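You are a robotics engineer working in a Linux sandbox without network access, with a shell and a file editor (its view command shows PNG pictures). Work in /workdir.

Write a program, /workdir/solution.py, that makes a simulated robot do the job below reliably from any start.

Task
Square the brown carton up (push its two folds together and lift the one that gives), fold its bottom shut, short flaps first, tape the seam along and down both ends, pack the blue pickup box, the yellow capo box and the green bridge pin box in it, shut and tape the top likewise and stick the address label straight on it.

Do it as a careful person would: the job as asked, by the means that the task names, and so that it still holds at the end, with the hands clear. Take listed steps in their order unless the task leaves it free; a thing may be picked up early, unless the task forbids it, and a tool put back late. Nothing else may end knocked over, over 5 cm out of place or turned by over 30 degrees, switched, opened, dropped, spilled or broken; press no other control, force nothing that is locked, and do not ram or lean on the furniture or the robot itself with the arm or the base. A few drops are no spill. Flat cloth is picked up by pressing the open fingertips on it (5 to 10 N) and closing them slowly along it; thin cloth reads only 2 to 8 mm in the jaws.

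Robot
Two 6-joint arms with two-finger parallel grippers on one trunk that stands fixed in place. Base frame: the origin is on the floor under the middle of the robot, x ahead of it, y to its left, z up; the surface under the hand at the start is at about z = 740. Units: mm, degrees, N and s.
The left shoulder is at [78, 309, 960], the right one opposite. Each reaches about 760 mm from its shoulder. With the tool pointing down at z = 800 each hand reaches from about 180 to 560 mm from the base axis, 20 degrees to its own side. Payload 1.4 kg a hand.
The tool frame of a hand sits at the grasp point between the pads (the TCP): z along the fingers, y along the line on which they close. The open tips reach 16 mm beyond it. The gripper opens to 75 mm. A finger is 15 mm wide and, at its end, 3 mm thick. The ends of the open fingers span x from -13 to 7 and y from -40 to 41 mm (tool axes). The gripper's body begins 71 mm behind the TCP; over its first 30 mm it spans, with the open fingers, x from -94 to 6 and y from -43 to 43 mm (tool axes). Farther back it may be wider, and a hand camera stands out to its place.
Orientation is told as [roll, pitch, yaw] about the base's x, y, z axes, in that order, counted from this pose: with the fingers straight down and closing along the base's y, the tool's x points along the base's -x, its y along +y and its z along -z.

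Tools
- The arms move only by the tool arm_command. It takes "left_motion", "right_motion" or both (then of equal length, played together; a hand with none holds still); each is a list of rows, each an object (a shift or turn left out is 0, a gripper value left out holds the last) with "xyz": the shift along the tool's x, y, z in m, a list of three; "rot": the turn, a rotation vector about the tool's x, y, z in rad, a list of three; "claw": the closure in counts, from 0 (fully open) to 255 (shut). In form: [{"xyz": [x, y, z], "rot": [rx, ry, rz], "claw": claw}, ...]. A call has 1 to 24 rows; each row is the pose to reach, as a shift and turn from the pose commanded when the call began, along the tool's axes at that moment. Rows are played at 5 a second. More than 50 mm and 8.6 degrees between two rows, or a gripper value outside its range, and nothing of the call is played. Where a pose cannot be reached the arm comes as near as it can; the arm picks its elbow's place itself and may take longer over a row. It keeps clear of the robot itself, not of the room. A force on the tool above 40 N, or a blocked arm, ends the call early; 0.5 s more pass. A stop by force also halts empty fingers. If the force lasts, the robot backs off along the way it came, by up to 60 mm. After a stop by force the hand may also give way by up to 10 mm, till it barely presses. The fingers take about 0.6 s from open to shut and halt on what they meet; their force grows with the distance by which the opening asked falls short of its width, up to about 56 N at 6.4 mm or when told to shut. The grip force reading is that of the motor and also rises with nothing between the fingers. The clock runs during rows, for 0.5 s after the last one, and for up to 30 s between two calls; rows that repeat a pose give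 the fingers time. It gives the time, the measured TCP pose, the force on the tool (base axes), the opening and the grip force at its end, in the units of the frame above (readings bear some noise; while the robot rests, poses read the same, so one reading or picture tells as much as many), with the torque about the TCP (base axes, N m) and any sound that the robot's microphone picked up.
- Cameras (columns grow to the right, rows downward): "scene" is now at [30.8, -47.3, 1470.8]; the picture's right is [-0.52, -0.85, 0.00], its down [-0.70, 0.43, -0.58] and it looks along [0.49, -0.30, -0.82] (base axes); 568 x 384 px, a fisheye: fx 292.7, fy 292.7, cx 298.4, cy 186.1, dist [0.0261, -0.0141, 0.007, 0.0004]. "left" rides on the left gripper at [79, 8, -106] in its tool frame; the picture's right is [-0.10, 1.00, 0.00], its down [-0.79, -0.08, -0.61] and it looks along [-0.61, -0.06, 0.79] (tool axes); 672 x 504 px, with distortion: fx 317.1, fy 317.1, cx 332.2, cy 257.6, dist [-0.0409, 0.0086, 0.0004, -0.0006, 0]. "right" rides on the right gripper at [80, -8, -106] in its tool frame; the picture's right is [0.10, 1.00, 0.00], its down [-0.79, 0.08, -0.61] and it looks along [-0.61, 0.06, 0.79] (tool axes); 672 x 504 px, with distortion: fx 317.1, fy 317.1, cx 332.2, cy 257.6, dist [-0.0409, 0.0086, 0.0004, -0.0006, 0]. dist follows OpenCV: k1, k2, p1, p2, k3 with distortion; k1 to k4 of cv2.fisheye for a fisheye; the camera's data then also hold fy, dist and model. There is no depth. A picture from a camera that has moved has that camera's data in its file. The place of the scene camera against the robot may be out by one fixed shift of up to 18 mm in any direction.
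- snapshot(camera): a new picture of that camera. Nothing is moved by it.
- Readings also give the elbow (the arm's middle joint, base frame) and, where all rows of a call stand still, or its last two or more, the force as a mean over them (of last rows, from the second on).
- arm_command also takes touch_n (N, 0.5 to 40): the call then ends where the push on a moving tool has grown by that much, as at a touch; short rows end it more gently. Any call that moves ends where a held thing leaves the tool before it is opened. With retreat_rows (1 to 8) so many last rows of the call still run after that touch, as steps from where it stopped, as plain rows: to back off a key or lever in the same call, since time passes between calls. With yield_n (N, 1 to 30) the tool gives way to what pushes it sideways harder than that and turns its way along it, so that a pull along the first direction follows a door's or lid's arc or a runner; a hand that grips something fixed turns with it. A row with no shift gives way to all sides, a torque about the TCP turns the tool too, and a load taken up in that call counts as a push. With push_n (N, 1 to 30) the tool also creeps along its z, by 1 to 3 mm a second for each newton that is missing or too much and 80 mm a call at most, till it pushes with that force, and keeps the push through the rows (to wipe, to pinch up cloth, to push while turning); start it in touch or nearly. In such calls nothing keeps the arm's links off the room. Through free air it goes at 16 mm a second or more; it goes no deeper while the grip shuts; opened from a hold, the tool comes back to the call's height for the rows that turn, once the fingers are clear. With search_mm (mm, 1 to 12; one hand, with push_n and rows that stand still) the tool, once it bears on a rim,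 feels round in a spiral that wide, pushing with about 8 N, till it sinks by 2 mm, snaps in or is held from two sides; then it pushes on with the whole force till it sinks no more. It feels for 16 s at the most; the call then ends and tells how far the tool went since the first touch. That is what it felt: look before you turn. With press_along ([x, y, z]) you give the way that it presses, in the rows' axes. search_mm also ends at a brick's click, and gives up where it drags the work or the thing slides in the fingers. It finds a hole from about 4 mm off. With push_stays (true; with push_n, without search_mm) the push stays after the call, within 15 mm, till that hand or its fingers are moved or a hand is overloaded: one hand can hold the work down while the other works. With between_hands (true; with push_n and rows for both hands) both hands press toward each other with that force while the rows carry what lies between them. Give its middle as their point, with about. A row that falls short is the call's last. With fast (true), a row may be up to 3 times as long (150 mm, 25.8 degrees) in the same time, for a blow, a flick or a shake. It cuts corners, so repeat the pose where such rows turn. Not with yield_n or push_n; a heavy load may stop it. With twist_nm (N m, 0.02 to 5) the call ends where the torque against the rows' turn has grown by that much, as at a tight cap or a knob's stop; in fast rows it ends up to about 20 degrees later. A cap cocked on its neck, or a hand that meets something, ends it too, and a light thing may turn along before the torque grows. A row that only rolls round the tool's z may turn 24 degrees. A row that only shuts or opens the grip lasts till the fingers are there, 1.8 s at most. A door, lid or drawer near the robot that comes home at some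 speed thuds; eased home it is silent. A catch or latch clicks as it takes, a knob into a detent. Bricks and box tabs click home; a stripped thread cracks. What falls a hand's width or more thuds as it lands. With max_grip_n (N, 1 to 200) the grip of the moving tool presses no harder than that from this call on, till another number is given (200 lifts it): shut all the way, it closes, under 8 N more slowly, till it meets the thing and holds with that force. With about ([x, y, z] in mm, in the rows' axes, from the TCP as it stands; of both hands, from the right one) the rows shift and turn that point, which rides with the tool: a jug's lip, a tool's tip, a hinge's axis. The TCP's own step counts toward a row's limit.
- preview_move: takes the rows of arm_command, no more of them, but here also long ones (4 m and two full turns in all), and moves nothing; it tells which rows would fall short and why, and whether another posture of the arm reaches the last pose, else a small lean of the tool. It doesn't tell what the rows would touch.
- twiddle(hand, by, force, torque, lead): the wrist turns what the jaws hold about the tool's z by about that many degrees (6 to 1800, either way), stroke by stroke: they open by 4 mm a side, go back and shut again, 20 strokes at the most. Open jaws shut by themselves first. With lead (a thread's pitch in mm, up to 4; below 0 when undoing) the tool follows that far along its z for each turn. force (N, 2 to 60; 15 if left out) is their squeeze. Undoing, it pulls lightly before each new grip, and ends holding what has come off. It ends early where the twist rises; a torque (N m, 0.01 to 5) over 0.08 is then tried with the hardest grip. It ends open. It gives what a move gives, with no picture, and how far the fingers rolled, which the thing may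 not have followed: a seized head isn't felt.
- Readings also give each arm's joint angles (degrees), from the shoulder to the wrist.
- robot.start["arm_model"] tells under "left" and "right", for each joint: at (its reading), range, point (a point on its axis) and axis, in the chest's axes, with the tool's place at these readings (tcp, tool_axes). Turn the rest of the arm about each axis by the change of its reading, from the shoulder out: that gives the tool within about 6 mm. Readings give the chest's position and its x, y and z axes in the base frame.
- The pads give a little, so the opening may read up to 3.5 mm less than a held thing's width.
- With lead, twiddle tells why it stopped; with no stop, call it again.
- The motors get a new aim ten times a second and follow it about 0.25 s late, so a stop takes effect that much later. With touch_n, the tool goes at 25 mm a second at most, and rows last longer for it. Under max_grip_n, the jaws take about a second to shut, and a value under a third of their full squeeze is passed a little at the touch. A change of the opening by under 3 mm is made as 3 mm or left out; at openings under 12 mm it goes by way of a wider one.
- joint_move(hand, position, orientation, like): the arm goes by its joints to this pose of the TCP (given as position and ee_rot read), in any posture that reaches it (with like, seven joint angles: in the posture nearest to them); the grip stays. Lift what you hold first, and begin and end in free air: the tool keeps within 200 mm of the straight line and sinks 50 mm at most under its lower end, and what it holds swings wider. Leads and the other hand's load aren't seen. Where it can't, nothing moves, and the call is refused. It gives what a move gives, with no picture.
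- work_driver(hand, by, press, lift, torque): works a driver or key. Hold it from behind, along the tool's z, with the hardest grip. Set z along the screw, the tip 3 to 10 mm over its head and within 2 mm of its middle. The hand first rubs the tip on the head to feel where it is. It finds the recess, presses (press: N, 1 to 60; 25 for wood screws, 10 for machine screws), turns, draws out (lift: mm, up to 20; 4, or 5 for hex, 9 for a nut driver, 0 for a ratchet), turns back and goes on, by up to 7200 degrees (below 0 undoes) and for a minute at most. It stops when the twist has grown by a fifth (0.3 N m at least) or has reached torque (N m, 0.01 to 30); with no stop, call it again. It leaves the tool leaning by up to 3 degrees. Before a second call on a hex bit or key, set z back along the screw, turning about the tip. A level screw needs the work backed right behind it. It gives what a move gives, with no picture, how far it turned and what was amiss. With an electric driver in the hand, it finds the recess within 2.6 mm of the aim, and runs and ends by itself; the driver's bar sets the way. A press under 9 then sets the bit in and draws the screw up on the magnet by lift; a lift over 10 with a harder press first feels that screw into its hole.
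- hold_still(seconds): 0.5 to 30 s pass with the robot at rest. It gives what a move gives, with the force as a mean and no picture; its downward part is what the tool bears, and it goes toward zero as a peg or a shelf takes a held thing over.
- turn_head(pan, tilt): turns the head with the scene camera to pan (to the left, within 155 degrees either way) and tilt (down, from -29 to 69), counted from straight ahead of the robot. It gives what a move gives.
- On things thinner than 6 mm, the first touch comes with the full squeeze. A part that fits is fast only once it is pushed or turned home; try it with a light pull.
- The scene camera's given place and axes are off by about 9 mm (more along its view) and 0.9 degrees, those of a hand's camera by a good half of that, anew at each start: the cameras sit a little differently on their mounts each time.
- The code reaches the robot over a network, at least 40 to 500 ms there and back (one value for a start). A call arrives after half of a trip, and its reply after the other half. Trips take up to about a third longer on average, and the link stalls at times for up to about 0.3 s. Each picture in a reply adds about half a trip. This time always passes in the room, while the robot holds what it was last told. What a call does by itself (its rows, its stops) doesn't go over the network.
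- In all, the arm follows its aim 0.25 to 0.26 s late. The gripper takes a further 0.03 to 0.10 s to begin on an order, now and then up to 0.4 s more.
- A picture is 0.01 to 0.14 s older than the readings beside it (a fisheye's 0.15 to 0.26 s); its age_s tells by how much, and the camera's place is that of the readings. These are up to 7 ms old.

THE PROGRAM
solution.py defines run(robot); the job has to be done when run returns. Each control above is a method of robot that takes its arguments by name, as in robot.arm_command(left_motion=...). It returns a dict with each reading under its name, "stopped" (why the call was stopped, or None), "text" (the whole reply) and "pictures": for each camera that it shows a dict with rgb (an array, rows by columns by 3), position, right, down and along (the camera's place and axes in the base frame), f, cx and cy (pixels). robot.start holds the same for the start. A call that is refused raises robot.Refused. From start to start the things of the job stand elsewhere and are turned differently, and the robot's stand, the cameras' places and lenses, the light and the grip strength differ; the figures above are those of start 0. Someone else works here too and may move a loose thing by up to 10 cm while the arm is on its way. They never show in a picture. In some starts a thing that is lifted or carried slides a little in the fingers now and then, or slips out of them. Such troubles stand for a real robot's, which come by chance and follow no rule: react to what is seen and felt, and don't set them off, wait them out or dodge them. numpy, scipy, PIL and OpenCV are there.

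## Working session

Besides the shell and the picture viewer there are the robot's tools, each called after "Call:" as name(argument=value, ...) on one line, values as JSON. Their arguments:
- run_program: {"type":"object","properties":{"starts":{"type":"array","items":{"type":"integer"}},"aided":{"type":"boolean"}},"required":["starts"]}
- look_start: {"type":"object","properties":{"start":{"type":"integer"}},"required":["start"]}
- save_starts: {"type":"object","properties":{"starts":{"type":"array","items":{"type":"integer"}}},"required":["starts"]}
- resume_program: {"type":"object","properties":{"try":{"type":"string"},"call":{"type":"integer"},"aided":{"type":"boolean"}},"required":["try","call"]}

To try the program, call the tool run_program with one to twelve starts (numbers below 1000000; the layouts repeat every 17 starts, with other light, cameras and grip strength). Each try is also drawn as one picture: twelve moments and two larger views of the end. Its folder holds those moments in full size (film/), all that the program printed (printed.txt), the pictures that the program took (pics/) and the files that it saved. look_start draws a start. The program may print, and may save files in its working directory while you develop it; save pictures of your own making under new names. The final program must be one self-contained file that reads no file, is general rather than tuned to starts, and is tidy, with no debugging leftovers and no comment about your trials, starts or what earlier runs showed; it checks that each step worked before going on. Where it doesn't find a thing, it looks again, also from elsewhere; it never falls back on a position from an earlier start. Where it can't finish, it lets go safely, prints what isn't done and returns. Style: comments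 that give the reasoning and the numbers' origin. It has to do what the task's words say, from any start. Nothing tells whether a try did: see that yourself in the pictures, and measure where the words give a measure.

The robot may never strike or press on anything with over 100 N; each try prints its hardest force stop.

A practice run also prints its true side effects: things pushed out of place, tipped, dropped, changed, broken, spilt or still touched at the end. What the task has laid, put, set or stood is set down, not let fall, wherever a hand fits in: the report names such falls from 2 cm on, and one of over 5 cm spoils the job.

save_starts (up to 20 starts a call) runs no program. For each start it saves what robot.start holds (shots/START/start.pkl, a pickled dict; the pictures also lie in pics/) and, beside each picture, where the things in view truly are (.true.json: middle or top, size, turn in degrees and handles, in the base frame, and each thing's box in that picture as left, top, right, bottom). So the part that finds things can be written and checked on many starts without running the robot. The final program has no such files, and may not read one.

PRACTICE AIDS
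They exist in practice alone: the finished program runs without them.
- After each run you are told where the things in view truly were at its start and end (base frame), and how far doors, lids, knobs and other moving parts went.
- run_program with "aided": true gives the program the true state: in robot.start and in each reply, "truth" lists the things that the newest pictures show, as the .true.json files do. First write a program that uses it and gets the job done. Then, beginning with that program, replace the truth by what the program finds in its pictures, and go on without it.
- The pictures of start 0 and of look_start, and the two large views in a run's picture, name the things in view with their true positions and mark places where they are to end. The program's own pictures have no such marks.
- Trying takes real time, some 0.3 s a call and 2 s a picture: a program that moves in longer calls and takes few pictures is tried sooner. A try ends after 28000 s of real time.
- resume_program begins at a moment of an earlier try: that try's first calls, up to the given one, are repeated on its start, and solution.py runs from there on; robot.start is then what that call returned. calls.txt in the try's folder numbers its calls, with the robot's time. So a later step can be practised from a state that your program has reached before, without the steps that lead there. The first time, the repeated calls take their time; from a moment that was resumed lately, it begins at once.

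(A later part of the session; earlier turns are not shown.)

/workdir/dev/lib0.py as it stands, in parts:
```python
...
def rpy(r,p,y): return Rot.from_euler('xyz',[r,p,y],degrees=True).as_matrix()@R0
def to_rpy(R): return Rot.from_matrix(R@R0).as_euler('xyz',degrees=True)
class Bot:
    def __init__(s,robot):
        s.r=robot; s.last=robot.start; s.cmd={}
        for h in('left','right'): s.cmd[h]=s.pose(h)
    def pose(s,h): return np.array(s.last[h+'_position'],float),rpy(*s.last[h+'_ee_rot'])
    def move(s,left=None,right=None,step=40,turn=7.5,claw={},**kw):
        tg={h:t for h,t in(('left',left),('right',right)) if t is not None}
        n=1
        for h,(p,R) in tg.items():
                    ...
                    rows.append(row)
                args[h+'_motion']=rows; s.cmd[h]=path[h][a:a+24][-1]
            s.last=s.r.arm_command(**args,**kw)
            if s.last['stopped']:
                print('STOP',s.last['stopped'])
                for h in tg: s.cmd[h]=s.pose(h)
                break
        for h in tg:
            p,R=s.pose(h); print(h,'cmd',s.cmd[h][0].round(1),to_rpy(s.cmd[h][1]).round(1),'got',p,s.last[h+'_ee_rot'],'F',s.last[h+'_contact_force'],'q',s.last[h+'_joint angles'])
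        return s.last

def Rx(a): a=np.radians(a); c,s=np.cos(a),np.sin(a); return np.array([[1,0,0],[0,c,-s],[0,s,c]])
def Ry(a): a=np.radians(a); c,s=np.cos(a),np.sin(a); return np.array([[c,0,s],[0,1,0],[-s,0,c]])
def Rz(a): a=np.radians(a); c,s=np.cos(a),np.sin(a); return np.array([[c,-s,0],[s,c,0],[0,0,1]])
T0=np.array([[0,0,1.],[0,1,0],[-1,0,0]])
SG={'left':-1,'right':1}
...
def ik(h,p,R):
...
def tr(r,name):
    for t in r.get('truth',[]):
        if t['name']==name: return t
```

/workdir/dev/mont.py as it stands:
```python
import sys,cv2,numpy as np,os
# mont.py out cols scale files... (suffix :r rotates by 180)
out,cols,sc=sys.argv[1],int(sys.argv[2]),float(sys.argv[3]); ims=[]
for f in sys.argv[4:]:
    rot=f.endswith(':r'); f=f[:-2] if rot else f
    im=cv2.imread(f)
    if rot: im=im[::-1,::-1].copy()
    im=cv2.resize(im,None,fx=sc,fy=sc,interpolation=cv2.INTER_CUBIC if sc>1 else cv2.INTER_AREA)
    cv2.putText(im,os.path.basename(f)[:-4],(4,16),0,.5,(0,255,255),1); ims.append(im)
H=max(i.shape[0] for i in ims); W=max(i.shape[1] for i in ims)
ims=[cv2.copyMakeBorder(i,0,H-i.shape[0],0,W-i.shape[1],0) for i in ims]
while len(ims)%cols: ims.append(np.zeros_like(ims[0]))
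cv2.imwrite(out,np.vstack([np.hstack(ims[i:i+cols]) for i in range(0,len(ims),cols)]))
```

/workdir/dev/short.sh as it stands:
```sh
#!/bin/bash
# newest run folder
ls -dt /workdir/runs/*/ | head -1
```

View /workdir/tmp/m.png

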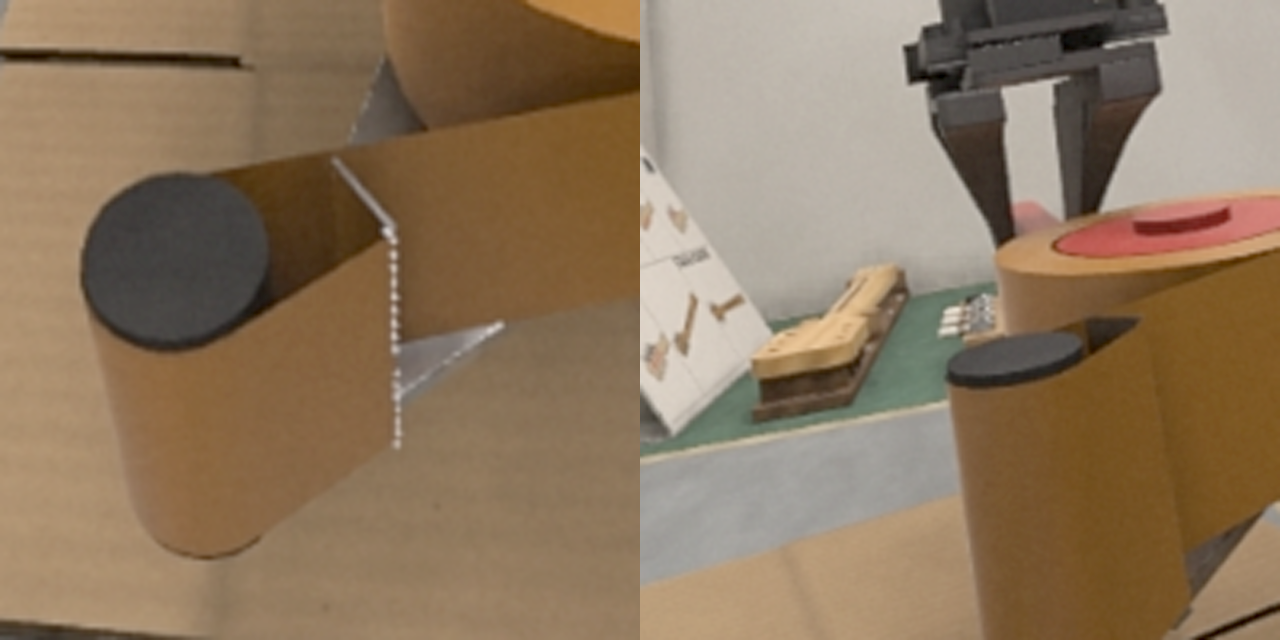

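```bash
cd /workdir; cat >> dev/lib0.py <<'E'
def state(r):
    o=[]
    for t in r.get('truth',[]):
        n=t['name']
        if n=='brown carton': o.insert(0,f"C{t['centre']} y{t['yaw']} t{t['tilt']}")
        elif n.startswith('brown carton') and 'now' in t: o.append(''.join(w[0] for w in n.split()[2:]).upper()+f"={t['now']:.0f}")
    print('   ',r['clock'],' '.join(o[:1]+sorted(o[1:])))
np.set_printoptions(precision=1,suppress=True)
E
cat dev/lib0.py > solution.py; cat >> solution.py <<'E'
def run(robot):
    b=Bot(robot)
    c=tr(robot.start,'brown carton'); y=c['yaw']; u=Rz(y)[:,0]; v=Rz(y)[:,1]; z=np.array([0,0,1.]); o=np.array(c['centre']); o[2]=740
    P=lambda a,bb,cc: o+a*u+bb*v+cc*z
    robot.turn_head(pan=-20,tilt=58)
    RL=Rz(y)@rpy(0,-25,0); RR=Rz(y+180)@rpy(0,-5,0)
    b.move(left=(P(-130,0,130),RL),right=(P(280,0,130),RR))
    r=robot.snapshot(camera='scene'); state(r)
    b.move(left=(P(-130,0,5),RL),right=(P(280,0,5),RR),step=15)
    r=robot.snapshot(camera='scene'); state(r)
    r=robot.snapshot(camera='left'); r=robot.snapshot(camera='right'); state(r)
    for k in range(1,5):
        r=b.move(left=(P(-130+8*k,0,8),RL),right=(P(280-8*k,0,8),RR),step=4); state(r)
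    r=robot.snapshot(camera='scene'); state(r)
    for a in (8,16,25,40,60,75,90):
        r=b.move(left=(P(-105,0,8),RL),right=(P(110+140*np.cos(np.radians(a)),0,8+135*np.sin(np.radians(a))),RR),step=8); state(r)
        if a in (16,60,90): r=robot.snapshot(camera='scene'); state(r)
    r=b.move(right=(P(260,0,150),RR),step=15); state(r)
    r=robot.hold_still(seconds=2); r=robot.snapshot(camera='scene'); state(r)
E
```

```text
(no output)
```

Call:
run_program(starts=[11], aided=true)

```text
start 11: the program crashed; ended at 5 s after 3 calls; force stops 0; side effects: none; picture: runs/006_start11/film.png
truly, at the start (base frame, mm): brown carton middle [386.0, -157.0, 742.0], turned -86.0 degrees; blue pickup box middle [261.0, 81.0, 758.0], turned 111.0 degrees; brown carton inside top [342.0, -160.0, 818.0], turned -86.0 degrees; yellow capo box middle [411.0, 72.0, 754.0], turned 136.0 degrees; green bridge pin box middle [453.0, 190.0, 753.0], turned 128.0 degrees; address label middle [584.0, 97.0, 815.0], turned -85.0 degrees; knurled brass nut middle [256.0, 400.0, 756.0], turned -90.0 degrees; chrome dome knob middle [310.0, 410.0, 749.0], turned -90.0 degrees; knurled brass nut middle [256.0, 350.0, 756.0], turned -90.0 degrees; new potentiometer middle [363.0, 417.0, 758.0], turned -90.0 degrees; chrome dome knob middle [310.0, 350.0, 749.0], turned -90.0 degrees; nut rail middle [256.0, 350.0, 747.0], turned -90.0 degrees; brown carton left bottom flap middle [299.0, -128.0, 748.0], turned to 0.0 degrees (shut 90.0, open 0.0); brown carton front bottom flap middle [298.0, -163.0, 742.0], turned to 0.0 degrees (shut 90.0, open 0.0); new potentiometer middle [363.0, 349.0, 758.0], turned -90.0 degrees; knurled brass nut middle [256.0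, 300.0, 756.0], turned -90.0 degrees
truly, at the end (base frame, mm): brown carton middle [386.0, -157.0, 742.0], turned -86.0 degrees; blue pickup box middle [261.0, 81.0, 758.0], turned 111.0 degrees; brown carton inside top [342.0, -160.0, 818.0], turned -86.0 degrees; yellow capo box middle [411.0, 72.0, 754.0], turned 136.0 degrees; green bridge pin box middle [453.0, 190.0, 753.0], turned 128.0 degrees; address label middle [584.0, 97.0, 815.0], turned -85.0 degrees; red tape gun middle [420.0, -524.0, 769.0], turned 2.0 degrees; brown carton right wall middle [398.0, -342.0, 744.0], turned to 2.0 degrees (shut 90.0, open 0.0); brown carton left wall middle [384.0, -122.0, 748.0], turned to 2.0 degrees (shut 90.0, open 0.0); brown carton back wall middle [396.0, -307.0, 751.0], turned to 178.0 degrees (shut 90.0, open 0.0); brown carton right bottom flap middle [313.0, -347.0, 744.0], turned to -0.0 degrees (shut 90.0, open 0.0); brown carton right top flap middle [483.0, -336.0, 744.0], turned to -0.0 degrees (shut 90.0, open 0.0); brown carton left top flap middle [469.0, -117.0, 748.0], turned to 0.0 degrees (shut 90.0, open 0.0); brown carton left bottom flap middle [299.0, -128.0, 748.0], turned to 0.0 degrees (shut 90.0, open 0.0); brown carton back bottom flap middle [307.0, -313.0, 751.0], turned to 0.0 degrees (shut 90.0, open 0.0); brown carton back top flap middle [485.0, -301.0, 751.0], turned to 0.0 degrees (shut 90.0, open 0.0)
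truly, parts that move: brown carton left bottom flap turns from 90 (shut) to 0 (open) degrees: 0 at the start, 0 to 0 on the way, 0 at the end; brown carton front bottom flap turns from 90 (shut) to 0 (open) degrees: 0 at the start, 0 to 0 on the way, 0 at the end; brown carton left wall turns from 90 (shut) to 0 (open) degrees: 2 at the start, 2 to 2 on the way, 2 at the end; brown carton back wall turns from 90 (shut) to 0 (open) degrees: 178 at the start, 178 to 178 on the way, 178 at the end; brown carton left top flap turns from 90 (shut) to 0 (open) degrees: 0 at the start, 0 to 0 on the way, 0 at the end; brown carton back bottom flap turns from 90 (shut) to 0 (open) degrees: 0 at the start, 0 to 0 on the way, 0 at the end; brown carton back top flap turns from 90 (shut) to 0 (open) degrees: 0 at the start, 0 to 0 on the way, 0 at the end; brown carton front top flap turns from 90 (shut) to 0 (open) degrees: 0 at the start, 0 to 0 on the way, 0 at the end
left cmd [376.9 -27.3 870. ] [  0. -25. -86.] got [379.3 -26.  875. ] [0.6, -25.0, -85.5] F [0.1, -0.1, 0.7] q [43.2, 33.2, 0.0, 86.0, 41.4, 73.9, -39.4]
right cmd [ 405.5 -436.3  870. ] [-0. -5. 94.] got [ 402.  -433.3  871.4] [0.3, -4.7, 94.1] F [-1.4, 0.5, -0.3] q [-16.9, 22.8, 0.0, 101.6, 57.6, 85.7, -111.0]
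Traceback (most recent call last):
  File "solution.py", line 88, in run
    r=robot.snapshot(camera='scene'); state(r)
                                      ~~~~~^^^
  File "solution.py", line 79, in state
    print('   ',r['clock'],' '.join(o[:1]+sorted(o[1:])))
                ~^^^^^^^^^
KeyError: 'clock'
```

```bash
cd /workdir; sed -i "s/r\['clock'\]/r.get('clock')/" dev/lib0.py solution.py
```

```text
(no output)
```

Call:
run_program(starts=[11], aided=true)

```text
start 11: the program ran to its end; ended at 33 s after 25 calls; force stops 0; side effects: none; picture: runs/007_start11/film.png
truly, at the start (base frame, mm): brown carton middle [386.0, -157.0, 742.0], turned -86.0 degrees; blue pickup box middle [261.0, 81.0, 758.0], turned 111.0 degrees; brown carton inside top [342.0, -160.0, 818.0], turned -86.0 degrees; yellow capo box middle [411.0, 72.0, 754.0], turned 136.0 degrees; green bridge pin box middle [453.0, 190.0, 753.0], turned 128.0 degrees; address label middle [584.0, 97.0, 815.0], turned -85.0 degrees; knurled brass nut middle [256.0, 400.0, 756.0], turned -90.0 degrees; chrome dome knob middle [310.0, 410.0, 749.0], turned -90.0 degrees; knurled brass nut middle [256.0, 350.0, 756.0], turned -90.0 degrees; new potentiometer middle [363.0, 417.0, 758.0], turned -90.0 degrees; chrome dome knob middle [310.0, 350.0, 749.0], turned -90.0 degrees; nut rail middle [256.0, 350.0, 747.0], turned -90.0 degrees; brown carton left bottom flap middle [299.0, -128.0, 748.0], turned to 0.0 degrees (shut 90.0, open 0.0); brown carton front bottom flap middle [298.0, -163.0, 742.0], turned to 0.0 degrees (shut 90.0, open 0.0); new potentiometer middle [363.0, 349.0, 758.0], turned -90.0 degrees; knurled brass nut middle [256.0, 300.0, 756.0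], turned -90.0 degrees
truly, at the end (base frame, mm): brown carton middle [384.0, -147.0, 742.0], turned -85.0 degrees; blue pickup box middle [261.0, 81.0, 758.0], turned 111.0 degrees; brown carton inside top [339.0, -151.0, 818.0], turned -85.0 degrees; yellow capo box middle [411.0, 72.0, 754.0], turned 136.0 degrees; green bridge pin box middle [453.0, 190.0, 753.0], turned 128.0 degrees; address label middle [584.0, 97.0, 815.0], turned -85.0 degrees; brown carton left wall middle [380.0, -112.0, 748.0], turned to 2.0 degrees (shut 90.0, open 0.0); brown carton left top flap middle [465.0, -104.0, 748.0], turned to 0.0 degrees (shut 90.0, open 0.0); brown carton left bottom flap middle [296.0, -119.0, 748.0], turned to 0.0 degrees (shut 90.0, open 0.0); brown carton front top flap middle [472.0, -139.0, 742.0], turned to 0.0 degrees (shut 90.0, open 0.0); brown carton front bottom flap middle [295.0, -155.0, 742.0], turned to 0.0 degrees (shut 90.0, open 0.0); brown carton right wall middle [400.0, -331.0, 744.0], turned to 2.0 degrees (shut 90.0, open 0.0); red tape gun middle [420.0, -524.0, 769.0], turned 2.0 degrees; brown carton back wall middle [397.0, -296.0, 751.0], turned to 178.0 degrees (shut 90.0, open 0.0); brown carton right bottom flap middle [316.0, -338.0, 744.0], turned to -0.0 degrees (shut 90.0, open 0.0); brown carton right top flap middle [485.0, -323.0, 744.0], turned to -0.0 degrees (shut 90.0, open 0.0)
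truly, parts that move: brown carton left bottom flap turns from 90 (shut) to 0 (open) degrees: 0 at the start, 0 to 0 on the way, 0 at the end; brown carton front bottom flap turns from 90 (shut) to 0 (open) degrees: 0 at the start, 0 to 0 on the way, 0 at the end; brown carton left wall turns from 90 (shut) to 0 (open) degrees: 2 at the start, 2 to 2 on the way, 2 at the end; brown carton back wall turns from 90 (shut) to 0 (open) degrees: 178 at the start, 178 to 178 on the way, 178 at the end; brown carton left top flap turns from 90 (shut) to 0 (open) degrees: 0 at the start, 0 to 0 on the way, 0 at the end; brown carton back bottom flap turns from 90 (shut) to 0 (open) degrees: 0 at the start, 0 to 0 on the way, 0 at the end; brown carton back top flap turns from 90 (shut) to 0 (open) degrees: 0 at the start, 0 to 0 on the way, 0 at the end; brown carton front top flap turns from 90 (shut) to 0 (open) degrees: 0 at the start, 0 to 0 on the way, 0 at the end
 77.3, -37.0]
right cmd [ 402.5 -393.3  805.1] [-0. -5. 94.] got [ 397.9 -395.5  799.1] [1.0, -4.4, 94.1] F [-0.6, -0.9, -0.8] q [-10.8, 28.2, 0.0, 112.2, 41.6, 86.0, -105.0]
    18.9 C[384.0, -147.0, 742.0] y-85.0 t0 BBF=0 BW=178 FTF=0 LBF=0 LTF=0 LW=2 RBF=-0 RTF=-0 RW=2
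left cmd [378.7 -52.3 748. ] [  0. -25. -86.] got [380.5 -33.4 760.4] [0.0, -20.7, -83.6] F [-0.7, 3.5, 9.4] q [44.8, 47.6, 0.0, 88.7, 27.3, 77.3, -36.9]
right cmd [ 401.2 -373.7  834.8] [-0. -5. 94.] got [ 398.6 -376.8  829.4] [0.9, -4.4, 94.2] F [0.1, -0.3, 0.5] q [-7.6, 23.9, 0.0, 110.5, 47.3, 85.9, -101.9]
    20.7 C[384.0, -147.0, 742.0] y-85.0 t0 BBF=0 BTF=0 BW=178 FTF=0 LBF=0 LTF=0 LW=2 RBF=-0 RTF=-0 RW=2
left cmd [378.7 -52.3 748. ] [  0. -25. -86.] got [380.5 -33.4 760.4] [0.0, -20.7, -83.6] F [-1.6, 3.5, 9.0] q [44.8, 47.6, 0.0, 88.7, 27.3, 77.3, -36.9]
right cmd [ 398.6 -336.6  864.9] [-0. -5. 94.] got [ 396.1 -339.6  858.1] [0.8, -4.3, 94.1] F [-0.1, 0.2, -0.6] q [-1.4, 19.8, 0.0, 109.1, 52.4, 85.8, -95.6]
    22.6 C[384.0, -147.0, 742.0] y-85.0 t0 BBF=0 BTF=0 BW=178 FTF=0 LBF=0 LTF=0 LW=2 RBF=-0 RTF=-0 RW=2
    None C[384.0, -147.0, 742.0] y-85.0 t0 BBF=0 BTF=0 BW=178 FTF=0 LBF=0 LTF=0 LW=2 RBF=-0 RTF=-0 RW=2
left cmd [378.7 -52.3 748. ] [  0. -25. -86.] got [380.5 -33.4 760.4] [0.1, -20.7, -83.6] F [-2.0, 4.4, 9.2] q [44.8, 47.6, 0.0, 88.7, 27.3, 77.3, -36.9]
right cmd [ 396.2 -302.9  878.4] [-0. -5. 94.] got [ 394.  -307.   871.4] [0.7, -4.3, 94.2] F [-0.7, -0.3, -0.7] q [4.2, 18.2, 0.0, 107.9, 54.6, 85.7, -90.0]
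    24.7 C[384.0, -147.0, 742.0] y-85.0 t0 BBF=0 BTF=0 BW=178 FTF=0 LBF=0 LTF=0 LW=2 RBF=-0 RTF=-0 RW=2
left cmd [378.7 -52.3 748. ] [  0. -25. -86.] got [380.5 -33.4 760.4] [0.1, -20.7, -83.6] F [-1.3, 4.5, 9.2] q [44.8, 47.6, 0.0, 88.7, 27.3, 77.3, -36.9]
right cmd [ 393.7 -266.7  883. ] [-0. -5. 94.] got [ 392.4 -270.5  877.9] [0.5, -4.3, 94.2] F [0.5, -0.8, -0.8] q [10.5, 18.0, 0.0, 106.7, 55.3, 85.7, -83.7]
    26.4 C[384.0, -147.0, 742.0] y-85.0 t0 BBF=0 BTF=0 BW=178 FBF=0 FTF=0 LBF=0 LTF=0 LW=2 RBF=-0 RW=2
    None C[384.0, -147.0, 742.0] y-85.0 t0 BBF=0 BTF=0 BW=178 FBF=0 FTF=0 LBF=0 LTF=0 LW=2 RBF=-0 RW=2
right cmd [ 404.1 -416.4  890. ] [-0. -5. 94.] got [ 403.3 -415.1  891. ] [-0.3, -4.4, 94.0] F [-1.8, 0.3, -0.6] q [-13.9, 20.1, 0.0, 100.8, 60.2, 85.7, -107.9]
    29.7 C[384.0, -147.0, 742.0] y-85.0 t0 BW=178 FBF=0 FTF=0 LBF=0 LTF=0 LW=2 RBF=-0 RTF=-0 RW=2
    None C[384.0, -147.0, 742.0] y-85.0 t0 BW=178 FBF=0 FTF=0 LBF=0 LTF=0 LW=2 RBF=-0 RTF=-0 RW=2
```

```bash
cd /workdir; D=$(dev/short.sh); head -24 $D/printed.txt | cut -c1-130; P=$D/pics; F=($(ls $P/*.png | tail -n +4)); python3 dev/mont.py tmp/m.png 2 0.9 ${F[1]} ${F[4]} ${F[2]}:r ${F[3]}:r
```

```text
left cmd [376.9 -27.3 870. ] [  0. -25. -86.] got [379.2 -26.7 874.4] [0.5, -25.0, -85.5] F [1.1, -0.7, 0.7] q [43.2, 33.3, 0.0, 8
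right cmd [ 405.5 -436.3  870. ] [-0. -5. 94.] got [ 402.  -433.3  871.4] [0.3, -4.7, 94.1] F [-1.3, 0.5, -0.3] q [-16.9, 22.8, 0.
    None C[386.0, -157.0, 742.0] y-86.0 t0 BBF=0 BTF=0 BW=178 FBF=0 FTF=0 LBF=0 LTF=0 LW=2
left cmd [376.9 -27.3 745. ] [  0. -25. -86.] got [380.7 -28.3 760.6] [1.0, -25.4, -85.9] F [0.0, 1.5, 6.8] q [43.3, 44.4, 0.0, 95
right cmd [ 405.5 -436.3  745. ] [-0. -5. 94.] got [ 407.1 -438.4  757. ] [-0.6, -4.3, 94.1] F [-2.3, 2.4, 7.1] q [-17.4, 36.4, 0.
    None C[386.0, -157.0, 742.0] y-86.0 t0 BBF=0 BTF=0 BW=178 FBF=0 FTF=0 LBF=0 LTF=0 LW=2
    None C[386.0, -157.0, 742.0] y-86.0 t0 BBF=0 BTF=0 BW=178 LBF=0 LTF=0 LW=2 RBF=-0 RTF=-0 RW=2
left cmd [377.5 -35.3 748. ] [  0. -25. -86.] got [379.9 -29.4 760.4] [0.4, -25.0, -85.8] F [-1.7, 3.9, 4.9] q [43.4, 44.9, 0.0, 9
right cmd [ 405.  -428.3  748. ] [-0. -5. 94.] got [ 407.9 -435.2  757.4] [-0.6, -4.1, 93.8] F [-1.5, -1.2, 6.3] q [-16.7, 36.3, 0
    10.2 C[386.0, -157.0, 742.0] y-86.0 t0 BBF=0 BTF=0 BW=178 LBF=0 LTF=0 LW=2 RBF=-0 RTF=-0 RW=2
left cmd [378.  -43.3 748. ] [  0. -25. -86.] got [380.  -31.1 760.2] [0.2, -23.6, -84.7] F [-3.2, 4.6, 5.4] q [43.9, 45.8, 0.0, 9
right cmd [ 404.4 -420.4  748. ] [-0. -5. 94.] got [ 408.  -433.5  757.4] [-0.7, -2.8, 93.0] F [-0.9, -2.1, 3.9] q [-15.9, 36.0, 0
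    11.6 C[386.0, -157.0, 742.0] y-86.0 t0 BBF=0 BTF=0 BW=178 LBF=0 LTF=0 LW=2 RBF=-0 RTF=-0 RW=2
left cmd [378.6 -51.3 748. ] [  0. -25. -86.] got [380.3 -32.5 760.2] [0.1, -22.1, -84.0] F [-1.9, 6.1, 7.2] q [44.4, 46.7, 0.0, 9
right cmd [ 403.9 -412.4  748. ] [-0. -5. 94.] got [ 407.9 -431.4  757. ] [-0.7, -1.4, 92.1] F [-0.1, -4.4, 2.9] q [-14.9, 35.9, 0
    12.9 C[386.0, -157.0, 742.0] y-86.0 t0 BBF=0 BTF=0 BW=178 LBF=0 LTF=0 LW=2 RBF=-0 RTF=-0 RW=2
left cmd [379.2 -59.2 748. ] [  0. -25. -86.] got [380.5 -33.9 760.1] [-0.1, -20.7, -83.1] F [-2.1, 7.6, 7.0] q [44.8, 47.7, 0.0, 
right cmd [ 403.3 -404.4  748. ] [-0. -5. 94.] got [ 408.8 -426.8  756.8] [-0.9, -0.3, 91.9] F [0.0, -3.5, 3.2] q [-13.6, 35.7, 0.
    14.3 C[385.0, -153.0, 743.0] y-86.0 t0 BTF=0 BW=178 FTF=-0 LBF=0 LTF=0 LW=2 RBF=-0 RTF=-0 RW=2
    None C[385.0, -153.0, 743.0] y-86.0 t0 BTF=0 BW=178 FTF=-0 LBF=0 LTF=0 LW=2 RBF=-0 RTF=-0 RW=2
left cmd [378.7 -52.3 748. ] [  0. -25. -86.] got [380.6 -33.4 760.5] [0.0, -20.7, -83.5] F [-0.3, 3.2, 10.0] q [44.8, 47.6, 0.0, 
right cmd [ 403.3 -405.   766.8] [-0. -5. 94.] got [ 405.7 -415.7  764.8] [-0.4, -2.8, 92.9] F [0.8, -2.2, -0.5] q [-13.2, 34.0, 0
    16.0 C[383.0, -147.0, 742.0] y-85.0 t0 BTF=0 BW=178 FTF=0 LBF=0 LTF=0 LW=2 RBF=-0 RTF=-0 RW=2
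left cmd [378.7 -52.3 748. ] [  0. -25. -86.] got [380.5 -33.4 760.4] [0.0, -20.6, -83.6] F [-1.1, 3.6, 9.5] q [44.8, 47.6, 0.0, 8
```

View /workdir/tmp/m.png

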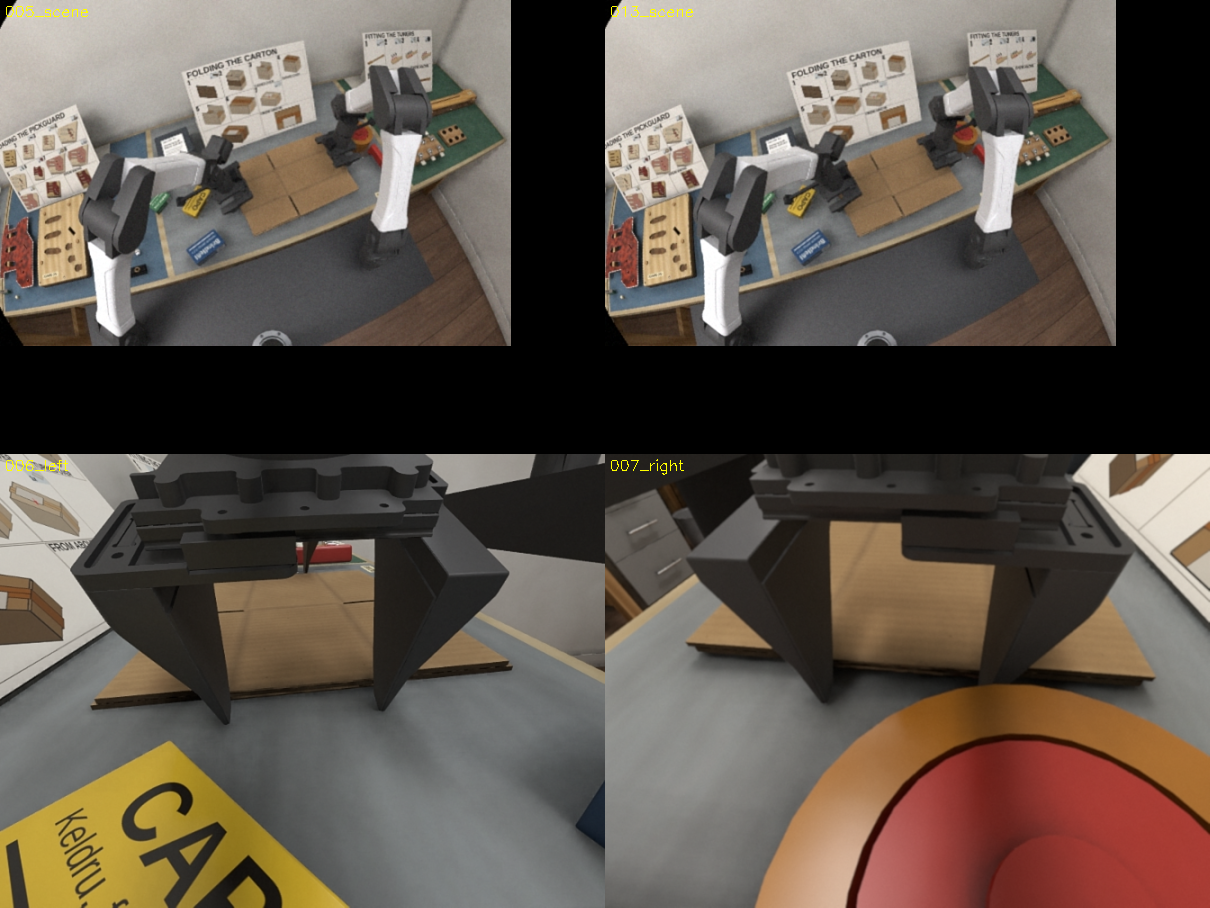

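```bash
cd /workdir; python3 - <<'E'
s=open('dev/lib0.py').read()
s=s.replace("class Bot:","""_log=open('log.txt','w',buffering=1) if os.path.exists('.link') else None
_print=print
def print(*a): _print(*a,file=_log)
class Bot:""")
s=s.replace("""print(h,'cmd',s.cmd[h][0].round(1),to_rpy(s.cmd[h][1]).round(1),'got',p,s.last[h+'_ee_rot'],'F',s.last[h+'_contact_force'],'q',s.last[h+'_joint angles'])""",
"""q=ik(h,*s.cmd[h]); dq=None if q is None else q-np.delete(s.last[h+'_joint angles'],2); print(h[0],'cmd',s.cmd[h][0],'got',p,s.last[h+'_ee_rot'],'F',s.last[h+'_contact_force'],'w',s.last[h+'_grip_width'],'dq',dq)""")
s=s.replace("""def Rx(a)""","""    def servo(s,n=2,gain=1.,**tg):
        s.move(**tg)
        for i in range(n):
            new={}
            for h,(p,R) in tg.items():
                pm,Rm=s.pose(h); pc,Rc=s.cmd[h]; new[h]=(pc+gain*(p-pm),Rot.from_rotvec(gain*Rot.from_matrix(R@Rm.T).as_rotvec()).as_matrix()@Rc)
            s.move(**new)
        return s.last
    def rel(s,step=10,**kw):
        tg={h:(s.cmd[h][0]+np.array(kw.pop(h)),s.cmd[h][1]) for h in('left','right') if h in kw}
        return s.move(step=step,**tg,**kw)
def Rx(a)""",1)
open('dev/lib0.py','w').write(s)
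E
cat dev/lib0.py > solution.py; cat >> solution.py <<'E'
def run(robot):
    b=Bot(robot)
    c=tr(robot.start,'brown carton'); y=c['yaw']; u=Rz(y)[:,0]; v=Rz(y)[:,1]; z=np.array([0,0,1.]); o=np.array(c['centre']); o[2]=740
    P=lambda a,bb,cc: o+a*u+bb*v+cc*z
    robot.turn_head(pan=-20,tilt=58)
    RL=Rz(y)@rpy(0,-25,0); RR=Rz(y+90)@rpy(22,-15,0)
    b.move(left=(P(-125,0,130),RL),right=(P(280,0,130),RR),claw={'right':255})
    r=robot.snapshot(camera='scene'); state(r)
    b.move(left=(P(-125,0,8),RL),right=(P(280,0,8),RR),step=15)
    zl,zr=b.pose('left')[0][2]-740,b.pose('right')[0][2]-740
    b.move(left=(P(-125,0,zl),RL),right=(P(280,0,zr),RR),step=15)
    for k in range(1,8):
        r=b.rel(left=u*7,right=-u*7,step=4); state(r)
    r=robot.snapshot(camera='left'); r=robot.snapshot(camera='right'); state(r)
    r=robot.snapshot(camera='scene'); state(r)
    for k in range(5):
        r=b.rel(right=z*8,step=4); state(r)
    r=robot.snapshot(camera='right');r=robot.snapshot(camera='scene'); state(r)
E
```

```text
(no output)
```

Call:
run_program(starts=[11], aided=true)

```text
start 11: the program ran to its end; ended at 24 s after 22 calls; force stops 0; side effects: order carton right is still touched; order carton left is still touched; picture: runs/008_start11/film.png
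truly, at the start (base frame, mm): brown carton middle [386.0, -157.0, 742.0], turned -86.0 degrees; blue pickup box middle [261.0, 81.0, 758.0], turned 111.0 degrees; brown carton inside top [342.0, -160.0, 818.0], turned -86.0 degrees; yellow capo box middle [411.0, 72.0, 754.0], turned 136.0 degrees; green bridge pin box middle [453.0, 190.0, 753.0], turned 128.0 degrees; address label middle [584.0, 97.0, 815.0], turned -85.0 degrees; knurled brass nut middle [256.0, 400.0, 756.0], turned -90.0 degrees; chrome dome knob middle [310.0, 410.0, 749.0], turned -90.0 degrees; knurled brass nut middle [256.0, 350.0, 756.0], turned -90.0 degrees; new potentiometer middle [363.0, 417.0, 758.0], turned -90.0 degrees; chrome dome knob middle [310.0, 350.0, 749.0], turned -90.0 degrees; nut rail middle [256.0, 350.0, 747.0], turned -90.0 degrees; brown carton left bottom flap middle [299.0, -128.0, 748.0], turned to 0.0 degrees (shut 90.0, open 0.0); brown carton front bottom flap middle [298.0, -163.0, 742.0], turned to 0.0 degrees (shut 90.0, open 0.0); new potentiometer middle [363.0, 349.0, 758.0], turned -90.0 degrees; knurled brass nut middle [256.0, 300.0, 756.0], turned -90.0 degrees
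truly, at the end (base frame, mm): brown carton middle [389.0, -157.0, 750.0], turned -86.0 degrees; blue pickup box middle [261.0, 81.0, 758.0], turned 111.0 degrees; brown carton inside top [344.0, -154.0, 827.0], turned -86.0 degrees; yellow capo box middle [411.0, 72.0, 754.0], turned 136.0 degrees; green bridge pin box middle [453.0, 190.0, 753.0], turned 128.0 degrees; address label middle [584.0, 97.0, 815.0], turned -85.0 degrees; brown carton left wall middle [386.0, -122.0, 754.0], turned to 2.0 degrees (shut 90.0, open 0.0); brown carton right wall middle [401.0, -342.0, 767.0], turned to 2.0 degrees (shut 90.0, open 0.0); red tape gun middle [420.0, -524.0, 769.0], turned 2.0 degrees; brown carton left top flap middle [471.0, -117.0, 754.0], turned to 0.0 degrees (shut 90.0, open 0.0); brown carton back wall middle [398.0, -306.0, 771.0], turned to 178.0 degrees (shut 90.0, open 0.0); brown carton left bottom flap middle [302.0, -127.0, 754.0], turned to 0.0 degrees (shut 90.0, open 0.0); brown carton right bottom flap middle [316.0, -347.0, 767.0], turned to -0.0 degrees (shut 90.0, open 0.0); brown carton front top flap middle [477.0, -152.0, 750.0], turned to 0.0 degrees (shut 90.0, open 0.0); brown carton back top flap middle [487.0, -300.0, 771.0], turned to 0.0 degrees (shut 90.0, open 0.0); brown carton front bottom flap middle [300.0, -163.0, 750.0], turned to -0.0 degrees (shut 90.0, open 0.0)
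truly, parts that move: brown carton left bottom flap turns from 90 (shut) to 0 (open) degrees: 0 at the start, 0 to 0 on the way, 0 at the end; brown carton front bottom flap turns from 90 (shut) to 0 (open) degrees: 0 at the start, 0 to 0 on the way, -0 at the end; brown carton left wall turns from 90 (shut) to 0 (open) degrees: 2 at the start, 2 to 2 on the way, 2 at the end; brown carton back wall turns from 90 (shut) to 0 (open) degrees: 178 at the start, 178 to 178 on the way, 178 at the end; brown carton left top flap turns from 90 (shut) to 0 (open) degrees: 0 at the start, 0 to 0 on the way, 0 at the end; brown carton back top flap turns from 90 (shut) to 0 (open) degrees: 0 at the start, 0 to 0 on the way, 0 at the end; brown carton back bottom flap turns from 90 (shut) to 0 (open) degrees: 0 at the start, 0 to 0 on the way, 0 at the end; brown carton front top flap turns from 90 (shut) to 0 (open) degrees: 0 at the start, 0 to 0 on the way, 0 at the end
```

```bash
cd /workdir; D=$(dev/short.sh); tail -n +4 $D/log.txt | cut -c1-150 | sed 's/[A-Z][BT]F=-\?0 //g'; P=$D/pics; F=($(ls $P/*.png | tail -n +4)); python3 dev/mont.py tmp/m.png 3 0.7 ${F[1]}:r ${F[2]}:r ${F[4]}:r
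```

```text
l cmd [377.3 -32.3 748. ] got [381.  -33.3 760.6] [0.7, -25.0, -85.8] F [-0.6, 1.9, 6.8] w 75.2 dq [-0.   1.4  0.7 -1.6 -0.6 -0.3]
r cmd [ 405.5 -436.3  748. ] got [ 406.9 -438.6  757. ] [21.1, -15.0, 4.0] F [-0.7, 0.1, 6.1] w 0.0 dq [-0.1  1.4  0.2 -0.9 -0.7 -0.4]
l cmd [377.3 -32.3 760.6] got [380.5 -33.6 761.9] [0.7, -25.0, -85.8] F [0.4, -0.4, -0.2] w 75.2 dq [-0.  -0.1  0.4  0.2 -0.6 -0.3]
r cmd [ 405.5 -436.3  757. ] got [ 406.5 -438.1  758.1] [21.2, -14.9, 3.9] F [-0.3, -1.0, 1.0] w 0.0 dq [-0.1  0.3 -0.   0.2 -0.7 -0.4]
l cmd [377.8 -39.3 760.6] got [379.7 -37.9 764.9] [0.7, -25.0, -86.2] F [-1.9, 0.7, -0.6] w 75.2 dq [ 0.1  0.8 -0.4 -0.1 -0.4  0.2]
r cmd [ 405.  -429.3  757. ] got [ 407.4 -436.5  758.2] [20.8, -15.4, 4.1] F [0.4, -3.1, 3.7] w 0.0 dq [ 0.5  0.1  0.6  0.2 -0.7  0.4]
    9.8 C[386.0, -157.0, 742.0] y-86.0 t0 BW=178 LW=2
l cmd [378.3 -46.3 760.6] got [379.  -44.7 764. ] [0.6, -25.1, -86.3] F [-0.3, 0.1, 1.1] w 75.2 dq [ 0.1  0.8 -0.7  0.3 -0.3  0.3]
r cmd [ 404.6 -422.4  757. ] got [ 407.2 -434.8  758.1] [20.3, -15.7, 3.9] F [0.4, -3.3, 3.3] w 0.0 dq [ 1.   0.   0.8  0.3 -1.   0.6]
    10.9 C[386.0, -157.0, 742.0] y-86.0 t0 BW=178 LW=2
l cmd [378.7 -53.3 760.6] got [379.3 -51.  765.8] [0.6, -25.2, -86.2] F [-1.1, 2.5, 0.5] w 75.2 dq [ 0.2  1.2 -1.1  0.3 -0.2  0.2]
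r cmd [ 404.1 -415.4  757. ] got [ 407.8 -429.5  758.5] [19.6, -15.6, 4.4] F [1.0, -3.0, 3.8] w 0.0 dq [ 0.9  0.   0.9  0.4 -1.6  0.8]
    12.0 C[386.0, -159.0, 742.0] y-86.0 t0 BW=178 LW=2
l cmd [379.2 -60.2 760.6] got [380.1 -53.4 766.1] [0.1, -24.6, -85.7] F [-2.6, 4.2, 1.4] w 75.2 dq [ 0.5  1.3 -1.1 -0.6 -0.2  0.3]
r cmd [ 403.6 -408.4  757. ] got [ 407.9 -428.   758.4] [19.0, -15.9, 4.3] F [0.6, -5.3, 4.4] w 0.0 dq [ 1.5  0.1  1.2  0.5 -1.9  1.2]
    13.2 C[387.0, -160.0, 742.0] y-87.0 t0 BW=178 LW=2
l cmd [379.7 -67.2 760.6] got [380.1 -54.6 766.2] [-0.2, -23.3, -84.9] F [-1.4, 3.2, 1.8] w 74.8 dq [ 0.8  1.5 -0.9 -1.9 -0.9  0. ]
r cmd [ 403.1 -401.4  757. ] got [ 407.4 -426.9  758.4] [17.8, -16.0, 4.3] F [-0.4, -6.0, 3.6] w 0.0 dq [ 1.9  0.2  1.2  0.9 -3.   1.4]
    14.3 C[387.0, -160.0, 742.0] y-87.0 t0 BW=178 LW=2
l cmd [380.2 -74.2 760.6] got [380.4 -55.6 766.5] [-0.5, -22.1, -84.2] F [-2.6, 4.8, 3.7] w 74.8 dq [ 1.   1.6 -0.9 -3.2 -1.4 -0.1]
r cmd [ 402.6 -394.4  757. ] got [ 407.4 -425.8  758.7] [16.3, -16.1, 4.5] F [-1.3, -8.0, 3.9] w 0.0 dq [ 2.2  0.5  1.   1.4 -4.2  1.6]
    15.5 C[387.0, -160.0, 742.0] y-87.0 t0 BW=178 LW=2
l cmd [380.7 -81.2 760.6] got [380.8 -56.6 766.6] [-0.8, -20.8, -83.5] F [-2.7, 7.1, 3.6] w 74.8 dq [ 1.3  1.7 -0.8 -4.5 -2.2 -0.2]
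r cmd [ 402.1 -387.4  757. ] got [ 407.6 -424.7  758.8] [15.2, -16.2, 4.7] F [0.4, -8.4, 3.3] w 0.0 dq [ 2.6  0.6  1.2  1.6 -5.1  2. ]
    16.6 C[387.0, -160.0, 742.0] y-87.0 t0 BW=178 LW=2
    None C[387.0, -159.0, 742.0] y-87.0 t0 BW=178 LW=2 RW=2
    None C[387.0, -159.0, 742.0] y-87.0 t0 BW=178 LW=2 RW=2
r cmd [ 402.1 -387.4  765. ] got [ 407.7 -423.5  759.5] [15.0, -16.0, 4.9] F [0.1, -6.5, -1.3] w 0.0 dq [ 2.3 -0.5  1.   2.8 -5.3  1.9]
    18.7 C[388.0, -158.0, 742.0] y-87.0 t0 BW=178 LW=2 RW=2
r cmd [ 402.1 -387.4  773. ] got [ 410.2 -422.6  765.4] [14.7, -16.5, 5.2] F [0.9, -5.9, -0.9] w 0.0 dq [ 2.  -0.6  0.7  3.9 -5.3  1.8]
    19.8 C[389.0, -158.0, 744.0] y-86.0 t1 BW=178 LW=2 RW=2
r cmd [ 402.1 -387.4  781. ] got [ 410.  -422.5  772.3] [14.6, -16.6, 5.1] F [-0.2, -6.3, -0.6] w 0.0 dq [ 2.  -0.6  0.4  4.4 -5.4  1.7]
    21.0 C[389.0, -158.0, 745.0] y-86.0 t2 BW=178 LW=2 RW=2
r cmd [ 402.1 -387.4  789. ] got [ 410.2 -421.8  780. ] [14.5, -16.7, 5.2] F [-0.5, -6.6, -1.0] w 0.0 dq [ 1.9 -0.5  0.1  4.7 -5.4  1.7]
    22.1 C[389.0, -158.0, 748.0] y-86.0 t3 BW=178 LW=2 RW=2
r cmd [ 402.1 -387.4  797. ] got [ 409.4 -421.3  788.2] [14.6, -16.6, 5.2] F [-0.6, -6.0, -0.3] w 0.0 dq [ 1.8 -0.6  0.2  4.5 -5.4  1.6]
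    23.3 C[389.0, -157.0, 750.0] y-86.0 t4 BW=178 LW=2 RW=2
    None C[389.0, -157.0, 750.0] y-86.0 t4 BW=178 LW=2 RW=2
```

View /workdir/tmp/m.png

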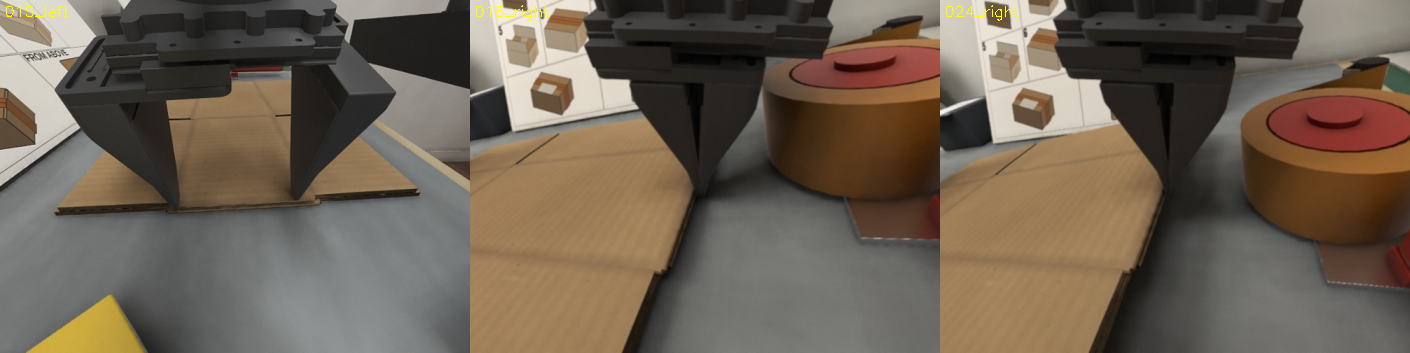

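```bash
cd /workdir; cat >> dev/lib0.py <<'E'
KP=np.array([80,80,80,10,10,10.])
def fk(h,q,jac=False):
    sg=SG[h]; R=Rz(sg*q[0]); p=np.array([60,-300*sg,960.]); pts=[p]; ax=[np.array([0,0,sg*1.])]
    p=p+R@[20,0,0]; pts.append(p); ax.append(R[:,1]); R=R@Ry(q[1])
    p=p+R@[0,0,264]; pts.append(p); ax.append(R[:,1]); R=R@Ry(q[2]-90)
    p=p+R@[245,0,60]; pts.append(p); ax.append(R[:,1]); R=R@Ry(q[3])
    p=p+R@[74,0,0]; pts.append(p); ax.append(-sg*R[:,2]); R=R@Rz(-sg*(q[4]-90))
    pts.append(p); ax.append(sg*R[:,0]); R=R@Rx(sg*q[5])
    p=p+R@[166.3,0,-44]; R=R@T0
    if jac: return np.array([np.r_[np.cross(a,(p-o)/1000),a] for a,o in zip(ax,pts)]).T
    return p,R
def lean(h,p,R,F,M=(0,0,0)):
    q=ik(h,p,R); J=fk(h,q,True)
    return fk(h,q+np.degrees(J.T@np.r_[F,M]/KP))
E
python3 -c "
import sys; sys.path.insert(0,'dev')
from lib0 import *
import builtins
for h,p in (('right',[400,-400,800]),('left',[400,0,800])):
    q=ik(h,p,rpy(10,-20,30)); builtins.print(fk(h,q)[0],to_rpy(fk(h,q)[1]), lean(h,p,rpy(10,-20,30),[0,10,0])[0])"
cat dev/lib0.py > solution.py; cat >> solution.py <<'E'
def run(robot):
    b=Bot(robot)
    c=tr(robot.start,'brown carton'); y=c['yaw']; u=Rz(y)[:,0]; v=Rz(y)[:,1]; z=np.array([0,0,1.]); o=np.array(c['centre']); o[2]=740
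    P=lambda a,bb,cc: o+a*u+bb*v+cc*z
    robot.turn_head(pan=-20,tilt=58)
    RL=Rz(y)@rpy(0,-25,0); RR=Rz(y+90)@rpy(22,-15,0)
    b.move(left=(P(-125,0,130),RL),right=(P(280,0,130),RR),claw={'right':255})
    r=robot.snapshot(camera='scene'); state(r)
    b.move(left=(P(-125,0,8),RL),right=(P(280,0,8),RR),step=15)
    zl,zr=b.pose('left')[0][2]-740,b.pose('right')[0][2]-740
    b.move(left=(P(-125,0,zl-2),RL),right=(P(280,0,zr),RR),step=15)
    for F in (4,8,12,16,20,24,28):
        r=b.move(left=lean('left',P(-104,0,zl-2),RL,u*F),right=lean('right',P(268,0,zr+1),RR,-u*F),step=4); state(r)
        if tr(r,'brown carton left wall')['now']>5: break
    r=robot.snapshot(camera='left'); r=robot.snapshot(camera='right'); state(r)
    r=robot.snapshot(camera='scene'); state(r)
E
```

```text
[ 400. -400.  800.] [ 10. -20.  30.] [ 383.9 -350.5  803.5]
[400.   0. 800.] [ 10. -20.  30.] [388.2  64.2 802.9]
```

Call:
run_program(starts=[11], aided=true)

```text
start 11: the program ran to its end; ended at 27 s after 15 calls; force stops 0; side effects: none; picture: runs/009_start11/film.png
truly, at the start (base frame, mm): brown carton middle [386.0, -157.0, 742.0], turned -86.0 degrees; blue pickup box middle [261.0, 81.0, 758.0], turned 111.0 degrees; brown carton inside top [342.0, -160.0, 818.0], turned -86.0 degrees; yellow capo box middle [411.0, 72.0, 754.0], turned 136.0 degrees; green bridge pin box middle [453.0, 190.0, 753.0], turned 128.0 degrees; address label middle [584.0, 97.0, 815.0], turned -85.0 degrees; knurled brass nut middle [256.0, 400.0, 756.0], turned -90.0 degrees; chrome dome knob middle [310.0, 410.0, 749.0], turned -90.0 degrees; knurled brass nut middle [256.0, 350.0, 756.0], turned -90.0 degrees; new potentiometer middle [363.0, 417.0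, 758.0], turned -90.0 degrees; chrome dome knob middle [310.0, 350.0, 749.0], turned -90.0 degrees; nut rail middle [256.0, 350.0, 747.0], turned -90.0 degrees; brown carton left bottom flap middle [299.0, -128.0, 748.0], turned to 0.0 degrees (shut 90.0, open 0.0); brown carton front bottom flap middle [298.0, -163.0, 742.0], turned to 0.0 degrees (shut 90.0, open 0.0); new potentiometer middle [363.0, 349.0, 758.0], turned -90.0 degrees; knurled brass nut middle [256.0, 300.0, 756.0], turned -90.0 degrees
truly, at the end (base frame, mm): blue pickup box middle [261.0, 81.0, 758.0], turned 111.0 degrees; brown carton inside top [339.0, -104.0, 818.0], turned -88.0 degrees; yellow capo box middle [411.0, 72.0, 754.0], turned 136.0 degrees; green bridge pin box middle [453.0, 190.0, 753.0], turned 128.0 degrees; address label middle [584.0, 97.0, 815.0], turned -85.0 degrees; brown carton right wall middle [389.0, -288.0, 744.0], turned to 2.0 degrees (shut 90.0, open 0.0); brown carton right bottom flap middle [304.0, -290.0, 744.0], turned to -0.0 degrees (shut 90.0, open 0.0); brown carton back wall middle [388.0, -252.0, 751.0], turned to 178.0 degrees (shut 90.0, open 0.0); brown carton back bottom flap middle [299.0, -255.0, 751.0], turned to 0.0 degrees (shut 90.0, open 0.0); brown carton right top flap middle [474.0, -285.0, 744.0], turned to -0.0 degrees (shut 90.0, open 0.0); brown carton back top flap middle [477.0, -250.0, 751.0], turned to 0.0 degrees (shut 90.0, open 0.0); brown carton left wall middle [383.0, -67.0, 748.0], turned to 2.0 degrees (shut 90.0, open 0.0); brown carton front bottom flap middle [295.0, -105.0, 742.0], turned to 0.0 degrees (shut 90.0, open 0.0); brown carton left top flap middle [467.0, -65.0, 748.0], turned to 0.0 degrees (shut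 90.0, open 0.0); brown carton left bottom flap middle [298.0, -70.0, 748.0], turned to 0.0 degrees (shut 90.0, open 0.0); red tape gun middle [420.0, -524.0, 769.0], turned 2.0 degrees
truly, parts that move: brown carton left bottom flap turns from 90 (shut) to 0 (open) degrees: 0 at the start, 0 to 0 on the way, 0 at the end; brown carton front bottom flap turns from 90 (shut) to 0 (open) degrees: 0 at the start, 0 to 0 on the way, 0 at the end; brown carton left wall turns from 90 (shut) to 0 (open) degrees: 2 at the start, 2 to 2 on the way, 2 at the end; brown carton back wall turns from 90 (shut) to 0 (open) degrees: 178 at the start, 178 to 178 on the way, 178 at the end; brown carton left top flap turns from 90 (shut) to 0 (open) degrees: 0 at the start, 0 to 0 on the way, 0 at the end; brown carton back top flap turns from 90 (shut) to 0 (open) degrees: 0 at the start, 0 to 0 on the way, 0 at the end; brown carton back bottom flap turns from 90 (shut) to 0 (open) degrees: 0 at the start, 0 to 0 on the way, 0 at the end; brown carton front top flap turns from 90 (shut) to 0 (open) degrees: 0 at the start, 0 to 0 on the way, 0 at the end
```

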